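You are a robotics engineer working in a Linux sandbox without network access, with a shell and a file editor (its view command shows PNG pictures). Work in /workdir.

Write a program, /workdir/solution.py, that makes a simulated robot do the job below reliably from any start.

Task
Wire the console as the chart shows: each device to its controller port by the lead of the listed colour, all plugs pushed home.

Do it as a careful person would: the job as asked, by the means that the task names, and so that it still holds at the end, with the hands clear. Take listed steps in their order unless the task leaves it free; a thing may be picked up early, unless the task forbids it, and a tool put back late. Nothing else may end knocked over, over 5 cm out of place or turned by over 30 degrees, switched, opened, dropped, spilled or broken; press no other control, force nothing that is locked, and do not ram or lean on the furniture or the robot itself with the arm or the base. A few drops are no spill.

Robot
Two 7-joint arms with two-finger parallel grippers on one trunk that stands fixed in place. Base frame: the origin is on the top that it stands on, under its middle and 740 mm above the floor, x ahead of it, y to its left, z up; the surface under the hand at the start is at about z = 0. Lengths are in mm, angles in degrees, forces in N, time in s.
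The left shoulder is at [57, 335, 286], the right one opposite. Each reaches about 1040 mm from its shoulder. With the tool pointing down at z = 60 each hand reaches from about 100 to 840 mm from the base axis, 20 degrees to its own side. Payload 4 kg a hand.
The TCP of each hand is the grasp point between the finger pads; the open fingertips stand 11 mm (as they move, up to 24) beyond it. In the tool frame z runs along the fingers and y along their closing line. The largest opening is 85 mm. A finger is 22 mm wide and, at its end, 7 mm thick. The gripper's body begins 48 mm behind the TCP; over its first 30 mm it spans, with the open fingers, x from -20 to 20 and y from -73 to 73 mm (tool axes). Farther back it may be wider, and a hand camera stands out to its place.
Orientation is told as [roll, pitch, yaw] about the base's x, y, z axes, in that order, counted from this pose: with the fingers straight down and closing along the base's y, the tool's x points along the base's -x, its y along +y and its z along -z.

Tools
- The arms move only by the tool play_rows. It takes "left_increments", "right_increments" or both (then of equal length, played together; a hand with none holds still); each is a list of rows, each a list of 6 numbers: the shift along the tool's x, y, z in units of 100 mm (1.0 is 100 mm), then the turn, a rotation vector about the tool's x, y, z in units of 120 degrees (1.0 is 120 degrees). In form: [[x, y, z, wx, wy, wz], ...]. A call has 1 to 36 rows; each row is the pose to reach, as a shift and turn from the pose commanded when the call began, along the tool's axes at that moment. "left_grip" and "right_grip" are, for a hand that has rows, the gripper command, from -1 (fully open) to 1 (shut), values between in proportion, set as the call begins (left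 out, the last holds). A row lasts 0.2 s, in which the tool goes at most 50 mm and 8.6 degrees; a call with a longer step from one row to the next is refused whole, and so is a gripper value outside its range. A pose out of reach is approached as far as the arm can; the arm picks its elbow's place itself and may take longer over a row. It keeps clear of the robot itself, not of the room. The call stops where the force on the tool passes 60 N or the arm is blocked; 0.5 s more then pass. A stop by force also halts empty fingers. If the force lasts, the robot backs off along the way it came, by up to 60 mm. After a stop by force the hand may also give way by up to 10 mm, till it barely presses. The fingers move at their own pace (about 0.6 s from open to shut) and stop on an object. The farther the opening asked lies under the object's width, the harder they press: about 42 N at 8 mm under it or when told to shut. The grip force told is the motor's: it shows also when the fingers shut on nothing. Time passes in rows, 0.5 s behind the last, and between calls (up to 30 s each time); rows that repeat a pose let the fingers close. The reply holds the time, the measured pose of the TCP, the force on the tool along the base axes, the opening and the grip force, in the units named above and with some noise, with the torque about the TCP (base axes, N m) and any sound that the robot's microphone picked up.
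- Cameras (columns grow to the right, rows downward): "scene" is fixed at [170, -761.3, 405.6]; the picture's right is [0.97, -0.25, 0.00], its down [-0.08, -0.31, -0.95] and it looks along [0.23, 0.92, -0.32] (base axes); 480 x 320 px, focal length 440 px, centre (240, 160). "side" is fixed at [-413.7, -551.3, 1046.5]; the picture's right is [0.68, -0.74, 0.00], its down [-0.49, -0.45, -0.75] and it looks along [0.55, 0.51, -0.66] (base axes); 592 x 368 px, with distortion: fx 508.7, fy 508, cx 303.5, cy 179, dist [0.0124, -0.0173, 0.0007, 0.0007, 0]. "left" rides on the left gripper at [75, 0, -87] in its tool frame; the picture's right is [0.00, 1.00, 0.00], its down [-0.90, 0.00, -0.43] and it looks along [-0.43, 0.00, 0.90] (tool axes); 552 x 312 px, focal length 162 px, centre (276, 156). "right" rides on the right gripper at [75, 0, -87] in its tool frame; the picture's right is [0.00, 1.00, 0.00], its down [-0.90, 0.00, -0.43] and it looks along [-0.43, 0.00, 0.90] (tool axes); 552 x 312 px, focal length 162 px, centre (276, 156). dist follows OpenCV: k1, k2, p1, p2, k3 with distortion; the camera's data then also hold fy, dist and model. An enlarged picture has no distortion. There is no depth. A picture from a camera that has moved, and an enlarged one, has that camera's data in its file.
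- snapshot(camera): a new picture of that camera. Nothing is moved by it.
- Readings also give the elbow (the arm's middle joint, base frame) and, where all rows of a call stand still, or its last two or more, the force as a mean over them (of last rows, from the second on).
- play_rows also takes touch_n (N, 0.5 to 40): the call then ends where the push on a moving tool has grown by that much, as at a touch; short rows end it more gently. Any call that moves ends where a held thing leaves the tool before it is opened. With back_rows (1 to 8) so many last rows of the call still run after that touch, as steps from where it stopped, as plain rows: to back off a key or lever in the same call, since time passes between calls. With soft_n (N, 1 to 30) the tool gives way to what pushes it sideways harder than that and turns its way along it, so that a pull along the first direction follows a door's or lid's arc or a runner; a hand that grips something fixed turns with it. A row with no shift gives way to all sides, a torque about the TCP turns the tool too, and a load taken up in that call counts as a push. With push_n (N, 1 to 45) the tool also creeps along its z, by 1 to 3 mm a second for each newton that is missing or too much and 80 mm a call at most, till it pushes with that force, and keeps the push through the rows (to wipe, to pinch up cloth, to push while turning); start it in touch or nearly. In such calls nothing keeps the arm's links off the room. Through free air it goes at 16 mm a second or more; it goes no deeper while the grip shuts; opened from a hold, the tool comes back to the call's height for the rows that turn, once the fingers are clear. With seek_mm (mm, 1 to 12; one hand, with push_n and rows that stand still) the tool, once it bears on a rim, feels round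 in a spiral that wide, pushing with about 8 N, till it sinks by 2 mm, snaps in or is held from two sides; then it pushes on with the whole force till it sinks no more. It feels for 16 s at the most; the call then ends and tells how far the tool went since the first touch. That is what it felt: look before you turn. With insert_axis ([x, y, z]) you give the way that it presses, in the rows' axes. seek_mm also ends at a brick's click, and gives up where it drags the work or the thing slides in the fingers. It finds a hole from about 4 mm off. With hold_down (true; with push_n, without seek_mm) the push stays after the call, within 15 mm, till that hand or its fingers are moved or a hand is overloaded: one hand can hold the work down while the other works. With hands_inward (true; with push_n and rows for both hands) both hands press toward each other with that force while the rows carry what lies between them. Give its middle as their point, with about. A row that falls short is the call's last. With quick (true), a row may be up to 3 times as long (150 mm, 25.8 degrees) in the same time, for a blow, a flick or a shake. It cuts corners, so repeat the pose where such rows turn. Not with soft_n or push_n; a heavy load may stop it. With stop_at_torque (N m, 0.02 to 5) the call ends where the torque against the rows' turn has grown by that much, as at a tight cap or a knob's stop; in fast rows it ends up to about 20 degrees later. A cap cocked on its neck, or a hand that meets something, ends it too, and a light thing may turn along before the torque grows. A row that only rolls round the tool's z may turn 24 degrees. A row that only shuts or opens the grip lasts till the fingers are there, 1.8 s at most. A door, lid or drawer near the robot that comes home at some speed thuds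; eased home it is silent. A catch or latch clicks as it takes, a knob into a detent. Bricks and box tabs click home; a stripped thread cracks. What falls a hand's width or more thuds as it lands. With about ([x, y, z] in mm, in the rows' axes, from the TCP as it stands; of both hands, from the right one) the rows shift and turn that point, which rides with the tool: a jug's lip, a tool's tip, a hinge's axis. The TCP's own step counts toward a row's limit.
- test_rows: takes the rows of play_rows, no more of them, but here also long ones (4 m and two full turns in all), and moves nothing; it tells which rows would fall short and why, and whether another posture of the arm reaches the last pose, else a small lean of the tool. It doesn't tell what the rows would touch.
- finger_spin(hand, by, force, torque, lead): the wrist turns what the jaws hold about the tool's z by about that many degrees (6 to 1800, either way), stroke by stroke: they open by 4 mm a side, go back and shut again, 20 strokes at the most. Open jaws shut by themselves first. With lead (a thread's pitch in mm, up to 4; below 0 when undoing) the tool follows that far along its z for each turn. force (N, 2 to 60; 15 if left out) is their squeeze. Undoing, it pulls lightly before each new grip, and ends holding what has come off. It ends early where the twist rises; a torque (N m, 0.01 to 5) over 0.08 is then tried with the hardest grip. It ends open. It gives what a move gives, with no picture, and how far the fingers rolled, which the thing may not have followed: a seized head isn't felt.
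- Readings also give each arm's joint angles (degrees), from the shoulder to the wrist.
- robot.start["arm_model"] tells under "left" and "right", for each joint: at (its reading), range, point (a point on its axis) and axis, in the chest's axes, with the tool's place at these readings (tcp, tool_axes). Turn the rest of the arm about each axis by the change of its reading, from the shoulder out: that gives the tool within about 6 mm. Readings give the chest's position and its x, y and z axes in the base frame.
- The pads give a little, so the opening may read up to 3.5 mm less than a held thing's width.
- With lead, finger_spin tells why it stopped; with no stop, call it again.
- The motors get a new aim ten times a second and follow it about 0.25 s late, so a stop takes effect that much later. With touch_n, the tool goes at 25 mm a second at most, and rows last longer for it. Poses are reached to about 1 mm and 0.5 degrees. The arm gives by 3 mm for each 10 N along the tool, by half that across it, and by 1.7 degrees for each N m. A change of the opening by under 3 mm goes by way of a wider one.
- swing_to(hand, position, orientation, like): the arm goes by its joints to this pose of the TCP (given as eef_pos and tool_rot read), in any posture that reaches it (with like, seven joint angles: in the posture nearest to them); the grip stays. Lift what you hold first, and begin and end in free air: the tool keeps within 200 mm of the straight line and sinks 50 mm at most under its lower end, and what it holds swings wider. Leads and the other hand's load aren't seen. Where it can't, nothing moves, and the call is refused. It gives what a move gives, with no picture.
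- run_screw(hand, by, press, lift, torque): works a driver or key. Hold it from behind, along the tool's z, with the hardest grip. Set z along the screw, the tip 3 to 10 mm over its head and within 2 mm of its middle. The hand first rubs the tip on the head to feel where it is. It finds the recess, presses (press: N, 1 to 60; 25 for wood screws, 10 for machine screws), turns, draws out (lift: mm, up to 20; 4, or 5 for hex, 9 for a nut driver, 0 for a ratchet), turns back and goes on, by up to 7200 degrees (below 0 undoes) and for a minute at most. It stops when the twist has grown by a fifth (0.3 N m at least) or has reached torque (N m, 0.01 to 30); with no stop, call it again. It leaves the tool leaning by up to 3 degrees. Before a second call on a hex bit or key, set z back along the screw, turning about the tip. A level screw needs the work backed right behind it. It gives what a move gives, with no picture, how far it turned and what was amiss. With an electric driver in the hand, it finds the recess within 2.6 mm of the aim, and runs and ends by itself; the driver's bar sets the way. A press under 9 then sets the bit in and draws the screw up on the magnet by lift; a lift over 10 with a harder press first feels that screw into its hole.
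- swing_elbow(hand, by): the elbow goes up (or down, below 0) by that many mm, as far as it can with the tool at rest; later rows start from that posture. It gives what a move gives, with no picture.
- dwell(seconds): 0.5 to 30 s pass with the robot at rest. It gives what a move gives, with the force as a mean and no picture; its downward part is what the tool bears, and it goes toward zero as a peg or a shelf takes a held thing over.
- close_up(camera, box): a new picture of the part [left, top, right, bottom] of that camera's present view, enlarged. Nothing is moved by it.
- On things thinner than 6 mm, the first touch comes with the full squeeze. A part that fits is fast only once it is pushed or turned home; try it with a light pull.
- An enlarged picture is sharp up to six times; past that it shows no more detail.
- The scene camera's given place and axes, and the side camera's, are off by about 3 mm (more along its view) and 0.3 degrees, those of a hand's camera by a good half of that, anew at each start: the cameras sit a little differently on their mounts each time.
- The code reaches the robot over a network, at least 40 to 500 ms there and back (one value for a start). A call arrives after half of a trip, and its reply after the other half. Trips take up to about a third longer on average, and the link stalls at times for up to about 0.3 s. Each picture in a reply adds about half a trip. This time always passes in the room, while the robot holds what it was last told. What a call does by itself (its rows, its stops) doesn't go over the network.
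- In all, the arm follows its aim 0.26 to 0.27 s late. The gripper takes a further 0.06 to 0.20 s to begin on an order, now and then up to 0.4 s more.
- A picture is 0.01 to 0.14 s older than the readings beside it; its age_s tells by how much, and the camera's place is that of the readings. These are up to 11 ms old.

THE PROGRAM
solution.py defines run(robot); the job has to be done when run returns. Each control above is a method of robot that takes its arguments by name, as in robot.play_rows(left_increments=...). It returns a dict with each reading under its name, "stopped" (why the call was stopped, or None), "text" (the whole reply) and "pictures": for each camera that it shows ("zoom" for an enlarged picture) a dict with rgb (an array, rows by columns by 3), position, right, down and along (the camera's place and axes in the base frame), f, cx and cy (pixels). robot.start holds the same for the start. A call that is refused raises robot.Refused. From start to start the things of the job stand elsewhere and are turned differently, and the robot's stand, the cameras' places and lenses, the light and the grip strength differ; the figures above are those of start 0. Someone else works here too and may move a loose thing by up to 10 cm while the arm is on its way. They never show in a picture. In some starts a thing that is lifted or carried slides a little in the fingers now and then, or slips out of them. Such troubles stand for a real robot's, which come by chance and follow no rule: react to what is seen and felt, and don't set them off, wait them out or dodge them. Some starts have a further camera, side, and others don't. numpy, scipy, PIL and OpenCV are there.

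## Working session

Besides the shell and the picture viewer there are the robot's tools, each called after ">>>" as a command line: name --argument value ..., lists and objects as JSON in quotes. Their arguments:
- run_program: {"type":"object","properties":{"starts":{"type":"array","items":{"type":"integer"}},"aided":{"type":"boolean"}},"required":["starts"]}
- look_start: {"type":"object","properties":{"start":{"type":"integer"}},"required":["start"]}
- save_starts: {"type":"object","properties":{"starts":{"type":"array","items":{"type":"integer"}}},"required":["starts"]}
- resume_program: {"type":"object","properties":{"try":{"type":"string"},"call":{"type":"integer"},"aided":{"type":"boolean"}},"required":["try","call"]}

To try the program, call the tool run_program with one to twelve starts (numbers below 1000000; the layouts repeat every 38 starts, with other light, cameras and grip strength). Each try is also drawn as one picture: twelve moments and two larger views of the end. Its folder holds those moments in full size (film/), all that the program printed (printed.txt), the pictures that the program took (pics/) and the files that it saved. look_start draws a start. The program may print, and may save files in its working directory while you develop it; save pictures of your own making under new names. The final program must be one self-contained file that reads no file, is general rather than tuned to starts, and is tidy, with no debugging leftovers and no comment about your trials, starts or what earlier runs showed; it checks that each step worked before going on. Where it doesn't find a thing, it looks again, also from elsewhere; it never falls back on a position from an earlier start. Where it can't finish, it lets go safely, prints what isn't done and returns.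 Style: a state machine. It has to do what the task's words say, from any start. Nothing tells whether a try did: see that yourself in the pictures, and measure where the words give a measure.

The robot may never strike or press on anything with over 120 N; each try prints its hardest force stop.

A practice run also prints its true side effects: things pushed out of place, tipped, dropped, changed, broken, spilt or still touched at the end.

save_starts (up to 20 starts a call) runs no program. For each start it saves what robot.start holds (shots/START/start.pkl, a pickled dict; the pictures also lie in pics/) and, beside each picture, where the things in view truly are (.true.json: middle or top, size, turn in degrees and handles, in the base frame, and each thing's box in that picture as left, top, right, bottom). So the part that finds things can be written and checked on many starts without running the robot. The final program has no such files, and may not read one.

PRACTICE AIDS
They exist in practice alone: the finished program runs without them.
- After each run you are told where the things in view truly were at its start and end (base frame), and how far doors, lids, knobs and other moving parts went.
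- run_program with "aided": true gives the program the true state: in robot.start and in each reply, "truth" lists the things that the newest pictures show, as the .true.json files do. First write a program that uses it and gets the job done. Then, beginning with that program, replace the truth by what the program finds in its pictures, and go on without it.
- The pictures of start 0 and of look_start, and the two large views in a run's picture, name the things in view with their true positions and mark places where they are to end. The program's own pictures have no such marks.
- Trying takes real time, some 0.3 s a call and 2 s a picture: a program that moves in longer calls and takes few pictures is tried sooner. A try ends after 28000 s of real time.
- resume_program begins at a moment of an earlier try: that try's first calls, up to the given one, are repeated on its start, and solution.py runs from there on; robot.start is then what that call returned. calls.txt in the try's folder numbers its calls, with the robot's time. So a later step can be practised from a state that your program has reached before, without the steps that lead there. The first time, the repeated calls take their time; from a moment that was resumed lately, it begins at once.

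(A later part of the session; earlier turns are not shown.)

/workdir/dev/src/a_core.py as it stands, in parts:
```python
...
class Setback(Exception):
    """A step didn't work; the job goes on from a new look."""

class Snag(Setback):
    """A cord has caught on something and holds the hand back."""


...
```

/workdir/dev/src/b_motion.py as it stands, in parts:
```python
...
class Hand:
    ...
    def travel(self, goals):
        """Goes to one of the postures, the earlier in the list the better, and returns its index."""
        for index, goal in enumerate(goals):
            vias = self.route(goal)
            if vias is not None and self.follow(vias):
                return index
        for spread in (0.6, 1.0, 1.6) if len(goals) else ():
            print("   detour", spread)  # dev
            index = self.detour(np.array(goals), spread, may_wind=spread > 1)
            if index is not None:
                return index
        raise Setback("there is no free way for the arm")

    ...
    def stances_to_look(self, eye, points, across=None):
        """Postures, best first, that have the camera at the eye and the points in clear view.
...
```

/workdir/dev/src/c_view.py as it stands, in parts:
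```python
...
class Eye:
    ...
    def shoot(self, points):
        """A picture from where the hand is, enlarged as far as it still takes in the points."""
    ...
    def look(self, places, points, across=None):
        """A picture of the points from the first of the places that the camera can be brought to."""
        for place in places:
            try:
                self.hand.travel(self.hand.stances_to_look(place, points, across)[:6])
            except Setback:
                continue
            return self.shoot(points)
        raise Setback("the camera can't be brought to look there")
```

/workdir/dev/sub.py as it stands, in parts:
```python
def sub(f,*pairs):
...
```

```bash
cd /workdir/dev; sed -n 290,560p src/h_job.py; cat wrap.py; cat lib.py; ps aux | grep -c snap.py; ls /tmp/st
```

```text
        self.check_grip()
        hand.line(self.step.position + DROP * UP, step=25)
        hand.line(self.step.position + 0.3 * UP, touch_n=4, step=3)
        hand.grip(self.step.width)
        hand.load = None
        hand.line(hand.aim[0] + LIFT * UP, step=25)
        self.expected[self.colour] = self.step.plug.middle
        self.tried[self.colour].append(self.step.plug.middle)
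        if self.anchor is None and self.layings >= self.LAYINGS:
            self.layings = 0
            raise Setback(f"no good place is found for the {self.colour} plug")
        return self.choose if self.setbacks < self.PATIENCE else self.withdraw

    def let_fall(self):
        """Lowers the held plug as far as there is room, and lets go."""
        hand = self.hand
        position, axes = hand.pose
        hand.load = None
        self.expected[self.colour] = position
        hand.line(self.planner.free_run(position, axes, OPEN, -position[2] * UP, 15), step=12, touch_n=4)
        hand.grip(OPEN)
        return self.withdraw

    def pass_through(self, points, grip, goal, pitch=PIN_DOWN):
        """Carries the held plug through the points, or near them, on the way to the goal posture."""
        for point in points:
            for shift in ((0, 0, 0), (0, 0, -50), (80, 0, -50)):
                try:
                    self.hand.travel(self.planner.passings(point + shift, grip, goal, pitch))
                    break
                except Snag:
                    raise
                except Setback:
                    print("   skipped", np.round(point + shift))  # dev
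                    continue
            self.check_grip()

    def land_other_plug(self, place, grip, goal, pitch=PIN_DOWN):
        """Lifts the lead by the held plug, so that the other one hangs, and sets that down at the place."""
        here, there = self.hand.pose[0] * [1, 1, 0], place * [1, 1, 0]
        self.hand.load.anchor = None
        self.pass_through([here + HANGING * UP, there + HANGING * UP, there + LANDING * UP], grip, goal, pitch)
        self.hand.load.anchor = there

    def pluggings(self, grip):
        steps = self.planner.from_here(self.planner.pluggings(self.socket, grip, self.cord_way), 0.5)
        if not steps:
            raise Setback(f"the hand has no room at {self.socket}")
        return steps

    def hoist(self):
        """Lands the lead's other plug on bare table, where it can be taken once the held one is home."""
        self.room.lying = [plug for plug in self.room.lying if plug not in self.plugs]
        self.socket, other = self.planner.landing(self.colour, self.leads[self.colour], self.tried[self.colour])
        print("   landing", self.socket, np.round(self.room.console.to_own(other.middle)[:2]), round((azimuth_of(other.axis) - self.room.console.yaw + 180) % 360 - 180))  # dev
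        self.expected[self.colour], self.cord_way, self.layings = other.middle, other.axis, 0
        self.tried[self.colour].append(other.middle)
        grip = self.hand.load.plug
        self.land_other_plug(other.at(TIP), grip, self.pluggings(grip)[0].posture)
        return self.carry

    def throw(self):
        """Takes the second plug over and beyond the first, so that the cord's loop falls clear of the open sockets."""
        self.socket, self.cord_way, grip = self.open_sockets(self.colour)[0], self.far_way, self.hand.load.plug
        middle = self.room.console.to_base([self.room.console.to_own(self.anchor)[0], 0, 0])
        if (self.hand.pose[0] - middle) @ self.far_way < 100:
            points = [middle + ahead * self.far_way + z * UP for ahead, z in ((0, 320), (190, 250), (200, 160))]
            self.pass_through(points, grip, self.pluggings(grip)[0].posture)
        return self.carry

    def go_over_socket(self, grip):
        self.step = None
        self.go_to(self.pluggings(grip))
        print("   side", round(azimuth_of(self.room.console.axes.T @ self.step.axes[:, 0])), "cost", round(self.step.cost))  # dev

    def carry(self):
        """Brings the plug over its socket, and sees that the console is still there."""
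        room = self.room
        self.go_over_socket(self.hand.load.plug)
        self.check_grip()
        view = self.eye.shoot(around(room.socket(self.socket), 80))
        rings = find_rings(view, room.console, [name for name in SOCKETS if name not in room.standing], 8)
        print("   rings", len(rings))  # dev
        if rings:
            in_place = np.median(np.linalg.norm(ring_errors(view, room.console, rings), axis=1)) < 2.5
        else:
            in_place = any(is_standing(view, room.seated(name), colour)
                           for name, colour in room.standing.items() if colour != "white")
        if in_place or self.surveyed:
            return self.gauge
        self.surveyed = True
        return self.survey

    # ---- plugging it in

    def gauge(self):
        """Sees how the plug sits in the fingers: it may have lain aslant, or have slid."""
        hand, step = self.hand, self.step
        ends = np.array([TAIL - 8, TIP + 14])
        first = self.eye.shoot(hand.load.plug.to_base(*hand.pose).at(ends))
        hand.line(hand.aim[0] - 25 * UP, step=25)
        plug = hand.load.plug.to_base(*hand.pose)
        plug, score = fit_held([self.eye.shoot(plug.at(ends)), first], plug, *hand.pose)
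        seen = plug.to_tool(*hand.pose)  # dev
        print("   gauge", round(score, 2), np.round(seen.at(TIP) - hand.load.plug.at(TIP), 1), round(angle_between(seen.axis, UP) - angle_between(hand.load.plug.axis, UP)))  # dev
        if score > 0.26:
            hand.load.plug = plug.to_tool(*hand.pose)
        elif self.pushes:
            raise Setback("it can't be seen how the plug sits in the fingers")
        if angle_between(hand.load.plug.axis, step.grip.axis) > 8:
            self.go_over_socket(hand.load.plug)
        else:
            step.position, step.axes = seated_pose(self.room.socket(self.socket), hand.load.plug, azimuth_of(step.axes[:, 0]))
        return self.lower

    def lower(self):
        """Brings the pin down to just over the socket."""
        hand, step = self.hand, self.step
        if not (hand.line(step.position + 50 * UP, axes=step.axes, step=25)
                and hand.line(step.position + 21 * UP, step=5, touch_n=6)):
            hand.line(step.position + HOVER * UP, step=25)
            raise Setback("the hand was stopped on its way to the socket")
        self.sweeps = 0
        return self.aim

    def aim(self):
        """Lines the pin up with the hole as the camera sees it, and looks whether a cord is in the way."""
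        hand, room, step = self.hand, self.room, self.step
        self.check_grip()
        view = self.eye.shoot(around(room.socket(self.socket), 13, (0, 25)))
        ring = find_rings(view, room.console, [self.socket], 5)
        forward, sideways = step.level_axes
        socket = room.socket(self.socket)
        self.hole = view.at_height(ring[self.socket], DECK) if ring else socket
        error = (socket - hand.load.plug.to_base(*hand.pose).at(TIP)) * [1, 1, 0] + 0.3 * forward
        step.position[:2] = (hand.aim[0] + error + (self.hole - socket) @ sideways * sideways)[:2]
        print("   ring", ring and np.round(step.level_axes @ (self.hole - socket), 1))  # dev
        sweeps_due = 2 if is_covered(view, self.hole) else 1 if self.pushes or not ring else 0
        return self.sweep if self.sweeps < sweeps_due else self.feel

    def sweep(self):
        """Pushes any cord off the socket with the pin, farther each time."""
        hand, step = self.hand, self.step
        forward, sideways = step.level_axes
        level = step.position + (TIP - FACE) * UP
        start = (-7 if self.sweeps else 7) * forward
        hand.line(level + start + 7 * UP, axes=step.axes, step=10)
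        hand.line(level + start - 3 * UP, touch_n=3, step=2)
        level[2] = min(hand.pose[0][2], level[2] + 1.5) + 0.7
        hand.line(level + start)
        goals, reach = [], 18 + 10 * min(self.sweeps + self.pushes, 2)
        for way in (-unit(start), sideways, -sideways, unit(start)):
            goals += [self.planner.free_run(level, step.axes, 2 * RADIUS, reach * way, 1.5)] * 2 + [level]
        hand.line(*goals, step=15, touch_n=8)
        print("   swept", bool(hand.reply["stopped"]))  # dev
        hand.line(hand.aim[0] + 7 * UP, *[step.position + 21 * UP] * 2, axes=step.axes)
        self.sweeps += 1
        return self.aim

    def feel(self):
        """Sets the pin down lightly. If it meets the hole's rim, its line of sight tells how far off it is."""
        hand, step = self.hand, self.step
        above = step.position + 18 * UP
        hand.line(above, above, axes=step.axes, step=10)
        missed = hand.line(step.position + 1 * UP, step=2, touch_n=3)
        position, axes = hand.pose
        tip, camera = hand.load.plug.to_base(position, axes).at(TIP), position + axes @ CAMERA_AT
        spot = camera + (tip - camera) * (RIM - camera[2]) / (tip[2] - camera[2])
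        print("   feel", round(DECK - tip[2], 1), np.round(step.level_axes @ (self.hole - spot), 1) if tip[2] > DECK - 3 else "", "MISSED" * int(missed))  # dev
        if missed or tip[2] > DECK + 3:
            return self.draw_back
        if tip[2] > DECK - 3:
            shift = np.clip((self.hole - spot) @ step.level_axes[0], -2, 3.5) * step.level_axes[0]
            hand.line(position + 5 * UP, *[position + 5 * UP + shift] * 2)
        return self.push

    def push(self):
        hand, step = self.hand, self.step
        hand.line(*[hand.aim[0]] * 2, push_n=26, seek_mm=4 + 2 * self.pushes, insert_axis=hand.load.plug.axis.tolist())
        print("   depth", round(DECK - hand.load.plug.to_base(*hand.pose).at(TIP)[2], 1), np.round(step.level_axes @ (hand.pose[0] - step.position), 1), round(float(angle_between(hand.pose[1][:, 2], step.axes[:, 2])), 1), hand.heard("snap"))  # dev
        if not hand.heard("snap"):
            return self.draw_back
        print(f"The {self.colour} plug is home in {self.socket}.")
        return self.let_go

    def draw_back(self):
        """Lifts a plug that didn't go home, for another attempt."""
        hand, step = self.hand, self.step
        self.eye.shoot(around(self.room.socket(self.socket), 25, (0, 45)))  # dev
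        self.pushes += 1
        hand.line(hand.aim[0] + 22 * UP, step=6)
        hand.line(step.position + HOVER * UP, axes=step.axes, step=25)
        self.check_grip()
        if self.pushes < 3:
            return self.gauge
        raise Setback(f"the plug didn't go home in {self.socket}")

    def press(self):
        """Pushes a plug home that has come up in its socket."""
        hand = self.hand
        hand.line(*[hand.aim[0]] * 2, push_n=26, seek_mm=1, insert_axis=hand.load.plug.axis.tolist())
        return self.let_go

    def let_go(self):
        hand = self.hand
        self.room.standing[self.socket] = self.colour
        hand.load, self.layings = None, 0
        hand.grip(self.step.width)
        hand.line(hand.aim[0] - BACK * hand.aim[1][:, 2], step=15)
        hand.line(hand.aim[0] + 70 * UP, step=25)
        if self.open_sockets(self.colour):
            return self.find_plug
        self.delays.clear()
        return self.survey

    # ---- the end

    def inspect(self):
        """Looks at the console from three sides: each plug has to stand in its socket, all the way down."""
        room, views = self.room, []
        points = room.console.to_base(grid((-160, 0, 160), (-55, 55), (DECK, 95)))
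        for place in ((-260, -60, 260), (0, -230, 260), (200, -100, 280)):
            shifts = ((0, 0, 0), (-50, 40, 30), (0, 80, 60), (0, 0, 120))
            with suppress(Setback):
                views.append(self.eye.look([room.console.to_base(np.add(place, shift)) for shift in shifts], points))
        if len(views) < 2:
            raise Setback("the console can't be seen from two sides")
        heights = {name: standing_height(views, room.seated(name), colour) for name, colour in room.standing.items()}
        print("   heights", list(heights.values()))  # dev
        self.raised = {name: height for name, height in heights.items() if height and height > 3}
        self.inspected = True
        if None in heights.values():
            room.standing = {name: colour for name, colour in room.standing.items() if heights[name] is not None}
            raise Setback("a plug has come out of its socket")
        if self.raised and self.presses < 3:
            self.presses += 1
            self.socket = list(self.raised)[self.presses % len(self.raised)]
            self.colour, self.cord_way = room.standing[self.socket], self.far_way
            return self.regrip
        return self.report

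    def withdraw(self):
        """Opens the hand and lifts it clear after a setback."""
        hand = self.hand
        if hand.pose[0][2] < 150:
            hand.line(hand.pose[0], width=max(hand.width, AJAR + 2))
            hand.line(hand.aim[0] + LIFT * UP, step=15)
        if self.setbacks >= self.PATIENCE:
            return self.report
        return self.choose if self.leads else self.seek_console

    def report(self):
        undone = [f"the {colour} lead isn't in {name}" for colour in self.leads for name in self.open_sockets(colour)]
        undone += [f"the plug in {name} isn't pushed home" for name in self.raised]
        if not self.leads:
            undone.append("the chart hasn't been read, so nothing is wired")
        elif not self.inspected:
            undone.append("the plugs haven't had their last check")
        print("Not done: " + "; ".join(undone) if undone else "The console is wired as the chart shows.")


def run(robot):
    Job(robot).run()


# ======== DEV RECORDER
import pickle as _pk, time as _tm, traceback as _tb
class _Rec:
    def __init__(s, robot):
        s.r = robot; s.start = robot.start; s.Refused = robot.Refused; s.log = [('start', {}, s._slim(robot.start), 0)]; s.n = 0; s.film = []
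        s.cam = 'side' if 'side' in s.start['pictures'] else 'scene'; p = s.start['pictures'][s.cam]
        l = (grid((130, 520), (-250, 330), (0, 260)) - p['position']) @ np.column_stack([p[k] for k in ('right', 'down', 'along')]); px = [p['cx'], p['cy']] + p['f'] * l[:, :2] / l[:, 2:]
        sz = p['rgb'].shape[1::-1]; s.box = np.clip([px.min(0), px.max(0)], 0, sz).ravel().tolist()
    def _slim(s, o):
        o = dict(o); o['pictures'] = {k: {**v, 'rgb': cv2.imencode('.png', v['rgb'])[1]} for k, v in o.get('pictures', {}).items()}; return o
    def __getattr__(s, name):
        def f(**kw):
            t = _tm.time(); s.n += 1
            try: o = getattr(s.r, name)(**kw)
            except s.r.Refused as e:
                print(f'   [{s.n}] {name} REFUSED', e); s.log.append((name, kw, {'refused': str(e)}, 0)); raise
            s.log.append((name, kw, s._slim(o), _tm.time() - t))
            if 'left_eef_pos' in o:
                h = 'right' if kw.get('hand') == 'right' or 'right_increments' in kw else 'left'
                ex = [l[:150] for l in o['text'].split('\n') if not l.startswith(('time_s', 'left_', 'right_', 'chest', 'left joints', 'right joints'))]
                print(f'   [{s.n}] t={o["time_s"]} ({_tm.time()-t:.0f}) {name[:5]} {h[0]}', o[h + '_eef_pos'], 'F', o[h + '_force'], 'w', o[h + '_grip_width'], 'q', np.round(o[h + '_joint angles']).astype(int).tolist(), *ex)
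                if name == 'swing_to' and h == 'left' and o['left_grip_width'] < 15:
                    z = s.r.close_up(camera=s.cam, box=s.box); s.film.append((s.n, cv2.imencode('.jpg', z['pictures']['zoom']['rgb'])[1])); s.log[-1][2]['film_truth'] = z.get('truth')
            else: print(f'   [{s.n}] {name}')
            return o
        return f
_run = run
def run(robot):
    r = _Rec(robot); t = _tm.time()
    try: _run(r)
    except Exception: print(_tb.format_exc())
    _pk.dump(r.log, open('log.pkl', 'wb'))
    _pk.dump(r.film, open('film.pkl', 'wb'))
    print(' ' * 4000 + 'real %.0f s' % (_tm.time() - t))
import pickle,sys,glob,time,json
import numpy as np, cv2
from sol import *
from mont import mont, load
np.set_printoptions(precision=2,suppress=True,linewidth=200)
def readlog(run):
    L=pickle.load(open(glob.glob(f'/workdir/runs/{run}')[0]+'/log.pkl','rb'))
    for n,kw,o,t in L:
        for p in o.get('pictures',{}).values(): p['rgb']=cv2.imdecode(p['rgb'],-1)
    return L
def views(L,mount=np.zeros(6),white=np.full(3,200.)):
    out=[]
    for i,(n,kw,o,t) in enumerate(L):
        if n in('close_up','snapshot'):
            v=View(o['pictures']['zoom' if n=='close_up' else 'left'],mount,white); v.n=i; v.truth=o.get('truth',[]); v.reply=o; out.append(v)
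    return out
def truth(L,word):
    for n,kw,o,t in L:
        for x in o.get('truth',[]):
            if word in x['name']: return x
def u8(a): return np.clip(a,0,255).astype(np.uint8)
GATHER=[f'009_start{s}' for s in (1,3,4,6,7,9,11,13,15,18)]
def prep(r):
    L=readlog(r); V=views(L)
    c,s=find_console(V[0],[330,90]); c,_=fit_console(V[:1],c)
    c,m=fit_console(V[2:5],c,True)
    w=panel_colour(V[2],c)
    for v in V: v.remount(m); v.white=w
    return L,V,c,m
def cached():
    import os
    if not os.path.exists('/tmp/g.pkl'): pickle.dump([prep(r) for r in GATHER],open('/tmp/g.pkl','wb'))
    return pickle.load(open('/tmp/g.pkl','rb'))
def mkroom(c,ch):
    room=Room(); room.console=c; room.chart=ch; room.wall=Place(*ch.to_base([0,228,0])[:2],ch.yaw)
    room.posts+=[(np.array([57,335,0.]),np.array([57,335,286.]),50)]
    return room
def draw(im,v,p,col=(255,0,255)):
    a,b,c=v.project(p.at(np.array([TAIL,FACE,TIP])))
    cv2.line(im,tuple(np.int32(a*16)),tuple(np.int32(b*16)),col,1,16,4); cv2.circle(im,tuple(np.int32(c*16)),32,col,1,16,4)
def true_plugs(T,col):
    P=[np.array(t['centre']) for t in T if t['name']==col+' plug']
    K=[t for t in T if t['name']==col+' lead']
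    out=[]
    for p in P:
        k=np.array(K[0]['corners']) if K else np.array([p+[1,0,0]]); k=k[np.argmin(np.linalg.norm(k-p,axis=1))]; a=p-k; a[2]=0; out.append(Plug(p,unit(a)))
    return out
def revive(j,L):
    """new-code objects from a replayed job"""
    room=Room(); room.__dict__.update(j.room.__dict__)
    for k in('console','chart','wall'): p=getattr(j.room,k); setattr(room,k,Place(p.x,p.y,p.yaw))
    room.lying=[Plug(p.middle,p.axis) for p in j.room.lying]
    class R: start=L[0][2]
    h=Hand(R,'left',room); h.reply=j.hand.reply; t=Table(); t.shares=j.table.shares
    return room,h,Planner(room,t,h)
import sol as _sol
def unplain(x):
    if isinstance(x,tuple) and len(x)==3 and isinstance(x[0],str) and x[0]=='@':
        o=object.__new__(getattr(_sol,x[1])); o.__dict__.update({k:unplain(v) for k,v in x[2].items()}); return o
    if isinstance(x,dict): return type(x)({k:unplain(v) for k,v in x.items()})
    if isinstance(x,(list,tuple)): return type(x)(unplain(v) for v in x)
    return x
def state(path,robot=None):
    """a Job of the new code in a saved state: state('015_start5/0336_carry')"""
    S=pickle.load(open(glob.glob('/tmp/st/'+path+'*')[0] if path[0]!='/' else path,'rb'))
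    class R:
        class Refused(Exception): pass
        start={**S['start'],'pictures':{'left':None}}
    j=Job(robot or R); j.__dict__.update(unplain(S['job'])[2] if isinstance(unplain(S['job']),tuple) else unplain(S['job']).__dict__)
    j.room.__dict__.update(unplain(S['room']).__dict__); j.hand.__dict__.update(unplain(S['hand']).__dict__); j.eye.__dict__.update(S['eye']); j.planner.failed=unplain(S['failed'])
    if S['shares']: j.table.shares={k:v.astype(np.float32)/255 for k,v in S['shares'].items()}
    return j
4
015_start0
015_start12
015_start22
015_start5
015_start6
015_start8
```

```bash
cd /workdir/dev; ps aux | grep snap.py | head -5; ls /tmp/st/015_start5 | tr '\n' ' '; echo; ls /tmp/st/015_start8 | tr '\n' ' '; echo; ls /tmp/st/015_start6 | tr '\n' ' '; cat t_why.py; cat build.sh; cat t_seat.py
```

```text
agent     6520  0.0  0.0   3528  2400 ?        S    02:03   0:00 xargs -P2 -n1 python snap.py
agent     6972  0.0  0.0   4320  2688 ?        S    02:18   0:00 grep snap.py
0018_survey.pkl 0021_find_plug.pkl 0023_approach.pkl 0027_take.pkl 0032_hoist.pkl 0037_carry.pkl 0039_gauge.pkl 0044_aim.pkl 0045_feel.pkl 0047_push.pkl 0048_let_go.pkl 0051_find_plug.pkl 0054_approach.pkl 0058_take.pkl 0063_carry.pkl 0063_throw.pkl 0067_gauge.pkl 0072_aim.pkl 0073_feel.pkl 0076_push.pkl 0077_draw_back.pkl 0080_gauge.pkl 0083_lay_down.pkl 0094_find_plug.pkl 0096_approach.pkl 0098_take.pkl 0103_carry.pkl 0103_throw.pkl 0106_gauge.pkl 0111_aim.pkl 0112_feel.pkl 0115_push.pkl 0116_let_go.pkl 0119_survey.pkl 0122_find_plug.pkl 0124_approach.pkl 0128_take.pkl 0133_hoist.pkl 0138_carry.pkl 0140_gauge.pkl 0143_lay_down.pkl 0162_find_plug.pkl 0164_approach.pkl 0166_take.pkl 0171_hoist.pkl 0175_carry.pkl 0177_gauge.pkl 0183_aim.pkl 0189_aim.pkl 0190_feel.pkl 0193_push.pkl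 0194_draw_back.pkl 0197_gauge.pkl 0202_aim.pkl 0208_aim.pkl 0209_feel.pkl 0212_push.pkl 0213_let_go.pkl 0216_find_plug.pkl 0219_approach.pkl 0220_take.pkl 0225_lay_down.pkl 0230_find_plug.pkl 0232_approach.pkl 0233_take.pkl 0238_throw.pkl 0242_carry.pkl 0245_gauge.pkl 0250_aim.pkl 0251_feel.pkl 0254_push.pkl 0255_let_go.pkl 0258_survey.pkl 0261_find_plug.pkl 0263_approach.pkl 0264_take.pkl 0269_hoist.pkl 0273_carry.pkl 0277_gauge.pkl 0282_aim.pkl 0283_feel.pkl 0286_push.pkl 0287_let_go.pkl 0290_find_plug.pkl 0292_approach.pkl 0293_take.pkl 0298_throw.pkl 0301_carry.pkl 0303_gauge.pkl 0308_aim.pkl 0309_feel.pkl 0312_push.pkl 0313_let_go.pkl 0316_survey.pkl 0319_find_plug.pkl 0321_approach.pkl 0324_take.pkl 0329_hoist.pkl 0336_carry.pkl 0336_lay_down.pkl 0353_find_plug.pkl 0355_approach.pkl 0356_take.pkl 0361_hoist.pkl 0367_carry.pkl 0371_lay_down.pkl 0395_find_plug.pkl 0397_approach.pkl 0399_take.pkl 0404_hoist.pkl 0440_carry.pkl 0442_gauge.pkl 0447_aim.pkl 0453_aim.pkl 0454_feel.pkl 0457_push.pkl 0458_let_go.pkl 0461_find_plug.pkl 0463_approach.pkl 0464_take.pkl 0469_lay_down.pkl 0474_find_plug.pkl 0476_approach.pkl 0477_take.pkl 0482_lay_down.pkl 0487_find_plug.pkl 0489_approach.pkl 0490_take.pkl 0495_lay_down.pkl 0502_find_plug.pkl 0505_approach.pkl 0507_take.pkl 0512_throw.pkl 0519_carry.pkl 0522_survey.pkl 0525_carry.pkl 0527_gauge.pkl 0532_aim.pkl 0538_aim.pkl 0544_aim.pkl 0545_feel.pkl 0548_push.pkl 0549_draw_back.pkl 0552_gauge.pkl 0558_aim.pkl 0564_aim.pkl 0565_feel.pkl 0567_push.pkl 0568_draw_back.pkl 0571_gauge.pkl 0576_aim.pkl 0582_aim.pkl 0583_feel.pkl 0586_push.pkl 0587_draw_back.pkl 0590_lay_down.pkl 0597_find_plug.pkl 0599_approach.pkl 0600_take.pkl 0605_throw.pkl 0608_carry.pkl 0610_gauge.pkl 0615_aim.pkl 0621_aim.pkl 0627_aim.pkl 0628_feel.pkl 0631_push.pkl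 0632_draw_back.pkl 0635_gauge.pkl 0638_lay_down.pkl 0646_find_plug.pkl 0648_approach.pkl 0648_find_plug.pkl 0648_withdraw.pkl 0667_regrip.pkl 0671_withdraw.pkl 0673_find_plug.pkl 0677_approach.pkl 0677_regrip.pkl 0681_withdraw.pkl 0683_find_plug.pkl 0687_approach.pkl 0688_withdraw.pkl 0690_find_plug.pkl 0692_approach.pkl 0693_take.pkl 0696_withdraw.pkl 0698_find_plug.pkl 0708_approach.pkl 0709_take.pkl 0712_withdraw.pkl 0714_find_plug.pkl 0716_approach.pkl 0717_take.pkl 0722_hoist.pkl 0725_carry.pkl 0728_survey.pkl 0731_carry.pkl 0734_gauge.pkl 0739_aim.pkl 0740_feel.pkl 0743_push.pkl 0744_draw_back.pkl 0747_gauge.pkl 0752_aim.pkl 0758_aim.pkl 0759_feel.pkl 0761_push.pkl 0762_draw_back.pkl 0765_gauge.pkl 0770_aim.pkl 0776_aim.pkl 0777_feel.pkl 0780_push.pkl 0781_draw_back.pkl 0784_lay_down.pkl 0792_find_plug.pkl 0794_approach.pkl 0795_take.pkl 0800_hoist.pkl 0804_carry.pkl 0807_survey.pkl 0810_carry.pkl 0812_gauge.pkl 0818_aim.pkl 0824_aim.pkl 0825_feel.pkl 0828_push.pkl 0829_let_go.pkl 0832_find_plug.pkl 0838_approach.pkl 0839_take.pkl 0844_lay_down.pkl 0849_find_plug.pkl 0851_approach.pkl 0852_take.pkl 0857_throw.pkl 0861_carry.pkl 0863_survey.pkl 0866_carry.pkl 0868_gauge.pkl 0873_aim.pkl 0874_feel.pkl 0877_push.pkl 0878_let_go.pkl 0881_survey.pkl 0884_find_plug.pkl 0886_approach.pkl 0886_find_plug.pkl 0886_withdraw.pkl 0888_approach.pkl 0888_find_plug.pkl 0888_withdraw.pkl 0890_approach.pkl 0890_find_plug.pkl 0890_withdraw.pkl 0892_approach.pkl 0892_find_plug.pkl 0892_withdraw.pkl 0894_approach.pkl 0894_find_plug.pkl 0894_withdraw.pkl 0896_approach.pkl 0896_find_plug.pkl 0896_withdraw.pkl 0898_approach.pkl 0898_find_plug.pkl 0898_withdraw.pkl 0900_approach.pkl 0900_find_plug.pkl 0900_withdraw.pkl 0902_approach.pkl 0902_find_plug.pkl 0902_withdraw.pkl 0904_approach.pkl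 0904_find_plug.pkl 0904_withdraw.pkl 0906_approach.pkl 0906_find_plug.pkl 0906_withdraw.pkl 0908_approach.pkl 0908_find_plug.pkl 0908_withdraw.pkl 0910_approach.pkl 0910_find_plug.pkl 0910_withdraw.pkl 0912_approach.pkl 0912_find_plug.pkl 0912_withdraw.pkl 0914_approach.pkl 0914_report.pkl 0914_withdraw.pkl 
0018_survey.pkl 0021_find_plug.pkl 0023_approach.pkl 0024_take.pkl 0029_hoist.pkl 0041_carry.pkl 0043_gauge.pkl 0048_aim.pkl 0049_feel.pkl 0051_push.pkl 0052_let_go.pkl 0055_find_plug.pkl 0057_approach.pkl 0058_take.pkl 0063_carry.pkl 0063_throw.pkl 0066_gauge.pkl 0071_aim.pkl 0072_feel.pkl 0075_push.pkl 0076_let_go.pkl 0079_survey.pkl 0082_find_plug.pkl 0084_approach.pkl 0087_take.pkl 0092_hoist.pkl 0097_carry.pkl 0099_gauge.pkl 0104_aim.pkl 0105_feel.pkl 0108_push.pkl 0109_let_go.pkl 0112_find_plug.pkl 0115_approach.pkl 0115_find_plug.pkl 0115_withdraw.pkl 0118_approach.pkl 0119_take.pkl 0124_hoist.pkl 0128_carry.pkl 0130_gauge.pkl 0135_aim.pkl 0136_feel.pkl 0139_push.pkl 0140_let_go.pkl 0143_find_plug.pkl 0145_approach.pkl 0146_take.pkl 0151_throw.pkl 0155_carry.pkl 0157_gauge.pkl 0162_aim.pkl 0163_feel.pkl 0165_push.pkl 0166_let_go.pkl 0169_survey.pkl 0172_find_plug.pkl 0174_approach.pkl 0174_find_plug.pkl 0174_withdraw.pkl 0177_approach.pkl 0178_take.pkl 0183_hoist.pkl 0186_carry.pkl 0188_gauge.pkl 0193_aim.pkl 0194_feel.pkl 0196_push.pkl 0197_let_go.pkl 0200_find_plug.pkl 0202_approach.pkl 0203_take.pkl 0208_throw.pkl 0211_carry.pkl 0213_gauge.pkl 0218_aim.pkl 0219_feel.pkl 0222_push.pkl 0223_let_go.pkl 0226_survey.pkl 0229_find_plug.pkl 0231_approach.pkl 0231_find_plug.pkl 0231_withdraw.pkl 0234_approach.pkl 0235_take.pkl 0240_hoist.pkl 0243_carry.pkl 0245_gauge.pkl 0250_aim.pkl 0251_feel.pkl 0254_push.pkl 0255_let_go.pkl 0258_find_plug.pkl 0266_approach.pkl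 0268_take.pkl 0273_throw.pkl 0280_carry.pkl 0283_gauge.pkl 0288_aim.pkl 0289_feel.pkl 0292_push.pkl 0293_let_go.pkl 0296_survey.pkl 0299_find_plug.pkl 0301_approach.pkl 0301_find_plug.pkl 0301_withdraw.pkl 0303_approach.pkl 0303_find_plug.pkl 0303_withdraw.pkl 0305_approach.pkl 0305_find_plug.pkl 0305_withdraw.pkl 0307_approach.pkl 0307_find_plug.pkl 0307_withdraw.pkl 0309_approach.pkl 0309_find_plug.pkl 0309_withdraw.pkl 0311_approach.pkl 0311_find_plug.pkl 0311_withdraw.pkl 0313_approach.pkl 0313_find_plug.pkl 0313_withdraw.pkl 0315_approach.pkl 0315_find_plug.pkl 0315_withdraw.pkl 0317_approach.pkl 0317_find_plug.pkl 0317_withdraw.pkl 0319_approach.pkl 0319_find_plug.pkl 0319_withdraw.pkl 0321_approach.pkl 0321_find_plug.pkl 0321_withdraw.pkl 0323_approach.pkl 0323_find_plug.pkl 0323_withdraw.pkl 0325_approach.pkl 0325_find_plug.pkl 0325_withdraw.pkl 0327_approach.pkl 0327_find_plug.pkl 0327_withdraw.pkl 0329_approach.pkl 0329_find_plug.pkl 0329_withdraw.pkl 0331_approach.pkl 0331_find_plug.pkl 0331_withdraw.pkl 0333_approach.pkl 0333_find_plug.pkl 0333_withdraw.pkl 0335_approach.pkl 0335_find_plug.pkl 0335_withdraw.pkl 0337_approach.pkl 0337_find_plug.pkl 0337_withdraw.pkl 0339_approach.pkl 0339_find_plug.pkl 0339_withdraw.pkl 0341_approach.pkl 0341_find_plug.pkl 0341_withdraw.pkl 0343_approach.pkl 0343_find_plug.pkl 0343_withdraw.pkl 0345_approach.pkl 0345_find_plug.pkl 0345_withdraw.pkl 0347_approach.pkl 0347_find_plug.pkl 0347_withdraw.pkl 0349_approach.pkl 0349_find_plug.pkl 0349_withdraw.pkl 0351_approach.pkl 0351_find_plug.pkl 0351_withdraw.pkl 0353_approach.pkl 0353_report.pkl 0353_withdraw.pkl 
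0019_survey.pkl 0022_find_plug.pkl 0024_approach.pkl 0028_take.pkl 0033_hoist.pkl 0038_carry.pkl 0040_gauge.pkl 0045_aim.pkl 0046_feel.pkl 0049_push.pkl 0050_let_go.pkl 0053_find_plug.pkl 0056_approach.pkl 0058_take.pkl 0063_carry.pkl 0063_throw.pkl 0066_gauge.pkl 0071_aim.pkl 0072_feel.pkl 0074_push.pkl 0075_let_go.pkl 0078_survey.pkl 0081_find_plug.pkl 0083_approach.pkl 0084_take.pkl 0089_hoist.pkl 0099_carry.pkl 0101_gauge.pkl 0106_aim.pkl 0112_aim.pkl 0113_feel.pkl 0116_push.pkl 0117_let_go.pkl 0120_find_plug.pkl 0122_approach.pkl 0123_take.pkl 0128_throw.pkl 0132_carry.pkl 0135_gauge.pkl 0140_aim.pkl 0141_feel.pkl 0144_push.pkl 0145_draw_back.pkl 0148_gauge.pkl 0153_aim.pkl 0159_aim.pkl 0160_feel.pkl 0163_push.pkl 0164_draw_back.pkl 0167_gauge.pkl 0170_lay_down.pkl 0184_find_plug.pkl 0186_approach.pkl 0187_take.pkl 0192_lay_down.pkl 0197_find_plug.pkl 0199_approach.pkl 0204_take.pkl 0209_carry.pkl 0209_lay_down.pkl 0209_throw.pkl 0210_let_fall.pkl 0212_withdraw.pkl 0214_find_plug.pkl 0218_approach.pkl 0219_take.pkl 0224_hoist.pkl 0228_carry.pkl 0240_gauge.pkl 0245_aim.pkl 0246_feel.pkl 0249_push.pkl 0250_let_go.pkl 0253_find_plug.pkl 0255_approach.pkl 0256_take.pkl 0261_throw.pkl 0264_carry.pkl 0266_gauge.pkl 0271_aim.pkl 0272_feel.pkl 0275_push.pkl 0276_let_go.pkl 0279_survey.pkl 0282_find_plug.pkl 0284_approach.pkl 0288_take.pkl 0293_carry.pkl 0293_throw.pkl 0299_gauge.pkl 0304_aim.pkl 0310_aim.pkl 0311_feel.pkl 0313_push.pkl 0314_let_go.pkl 0317_survey.pkl 0322_find_plug.pkl 0324_approach.pkl 0325_take.pkl 0330_hoist.pkl 0333_carry.pkl 0335_gauge.pkl 0340_aim.pkl 0341_feel.pkl 0343_push.pkl 0344_let_go.pkl 0347_find_plug.pkl 0349_approach.pkl 0350_take.pkl 0355_throw.pkl 0358_carry.pkl 0361_gauge.pkl 0366_aim.pkl 0367_feel.pkl 0370_push.pkl 0371_draw_back.pkl 0374_gauge.pkl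 0379_aim.pkl 0385_aim.pkl 0386_feel.pkl 0389_push.pkl 0390_draw_back.pkl 0393_gauge.pkl 0398_aim.pkl 0404_aim.pkl 0405_feel.pkl 0408_push.pkl 0409_draw_back.pkl 0412_lay_down.pkl 0418_find_plug.pkl 0420_approach.pkl 0421_take.pkl 0426_throw.pkl 0429_carry.pkl 0432_gauge.pkl 0437_aim.pkl 0438_feel.pkl 0441_push.pkl 0442_let_go.pkl 0445_survey.pkl 0448_find_plug.pkl 0450_approach.pkl 0451_take.pkl 0456_hoist.pkl 0459_carry.pkl 0466_gauge.pkl 0471_aim.pkl 0472_feel.pkl 0475_push.pkl 0476_draw_back.pkl 0479_gauge.pkl 0482_lay_down.pkl 0491_find_plug.pkl 0493_approach.pkl 0494_take.pkl 0499_hoist.pkl 0503_carry.pkl 0519_gauge.pkl 0524_aim.pkl 0525_feel.pkl 0528_push.pkl 0529_let_go.pkl 0532_find_plug.pkl 0535_approach.pkl 0536_take.pkl 0541_throw.pkl 0544_carry.pkl 0546_gauge.pkl 0551_aim.pkl 0552_feel.pkl 0554_push.pkl 0555_let_go.pkl 0558_survey.pkl 0561_inspect.pkl 0568_report.pkl from lib import *
import sys,sol
sol.PLUGGING_SLANTS=(35,30,42,50,56,62)
for a in sys.argv[1:]:
    r,n=a.split(':'); r=r.replace('_','_start')
    fs=[f for f in sorted(glob.glob(f'/tmp/st/{r}/*_take*')) if int(f.split('/')[-1][:4])<=int(n)]
    j=state(fs[-1]); room,hand,pl=j.room,j.hand,j.planner
    for p in j.plugs:
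        print(a,np.round(p.middle),round(azimuth_of(p.axis)))
        for slant in (30,35,42,50,56,62):
            g=grip_of(slant); pos,ax=taking_pose(p,g); w,gap=pl.room_to_take(p,g)
            out=[]
            for P in (pos,standoff(pos,ax),standoff(pos,ax,38),pos+75*UP):
                q=hand.arm.postures(P,ax); out.append((round(float(hand.arm.slack(P,ax))),len(q),round(links_gap(room,hand.arm,q).max()) if len(q) else None))
            print('   ',slant,round(gap,1),out,len(pl.takings(p,g)),len(pl.pluggings(j.open_sockets(j.colour)[0],g,j.far_way)))
#!/bin/bash
# build.sh [wrap.py]: with arguments, a dev build (keeps the lines marked '# dev'); without, the final program
cd /workdir/dev
cat src/*.py > sol.py
if [ $# = 0 ]; then grep -v '# dev$' sol.py > ../solution.py; else cp sol.py ../solution.py; fi
for f in "$@"; do cat $f >> ../solution.py; done
python3 -m py_compile ../solution.py; rm -rf ../__pycache__
from lib import *
from pushes import pushes
import re
def height(view,plug):
    shifts=grid((-1,0,1),(-1,0,1),np.arange(-2,9,0.25))
    sight=unit((plug.middle-view.position)*[1,1,0]); sh=shifts[:,:1]*sight*0.7+shifts[:,1:2]*np.cross(UP,sight)*0.6+shifts[:,2:]*UP
    sc=edge_scores([view],plug.middle+sh,np.tile(plug.axis,(len(sh),1)),0.35).reshape(9,-1).max(0)
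    z=np.arange(-2,9,0.25); k=sc.argmax(); return z[k],round(sc[k],2),round(sc[np.abs(z)<1.1].max(),2)
for r,ns in (('016_start5',(101,103,105,107,109,111)),('016_start6',(102,104,106,108,110,112)),('016_start4',(100,102,104,106,108,110))):
    L=readlog(r); j=state(r.replace('016','015')+'/*_push') if glob.glob(f"/tmp/st/{r.replace('016','015')}/*_push*") else None
    if j is None: continue
    j=state(sorted(glob.glob(f"/tmp/st/{r.replace('016','015')}/*_push*"))[0])
    print(r,j.socket,[height(View(L[n][2]['pictures']['zoom'],j.eye.mount,j.eye.white),j.room.seated(j.socket)) for n in range(95,len(L)) if L[n][0]=='close_up'])
for r in sorted(glob.glob('/tmp/st/015*')):
    r=r.split('/')[-1]; L=None
    for f in sorted(glob.glob(f'/tmp/st/{r}/*_draw_back*')):
        L=L or readlog(r); j=state(f); n=int(f.split('/')[-1][:4])
        if L[n+1][0]!='close_up': continue
        print(r,n,j.socket,round(DECK-j.hand.load.plug.to_base(*j.hand.pose).at(TIP)[2],1),height(View(L[n+1][2]['pictures']['zoom'],j.eye.mount,j.eye.white),j.room.seated(j.socket)))
```

```bash
cd /workdir/dev; cat sub.py; cat > e1.py <<'EOF'
from sub import sub
sub('src/a_core.py', ('''class Snag(Setback):''', '''class NoWay(Setback):
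    """The arm finds no free way to a place."""


class Snag(Setback):'''))
sub('src/b_motion.py', ('raise Setback("there is no free way for the arm")', 'raise NoWay("there is no free way for the arm")'))
sub('src/c_view.py', (('            try:\n                self.hand.travel(self.hand.stances_to_look', '''look there")'''),
'''            with suppress(NoWay):
                self.hand.travel(self.hand.stances_to_look(place, points, across)[:6])
                return self.shoot(points)
        raise NoWay("the camera can't be brought to look there")'''))
EOF
echo
```

```text
def sub(f,*pairs):
    s=open('/workdir/dev/src/'+f).read()
    for a,b in pairs:
        if isinstance(a,tuple):
            i=s.index(a[0]); j=s.index(a[1],i) if a[1] else len(s); s=s[:i]+b+s[j:]
        else:
            assert s.count(a)==1,(f,a,s.count(a)); s=s.replace(a,b)
    open('/workdir/dev/src/'+f,'w').write(s)
```

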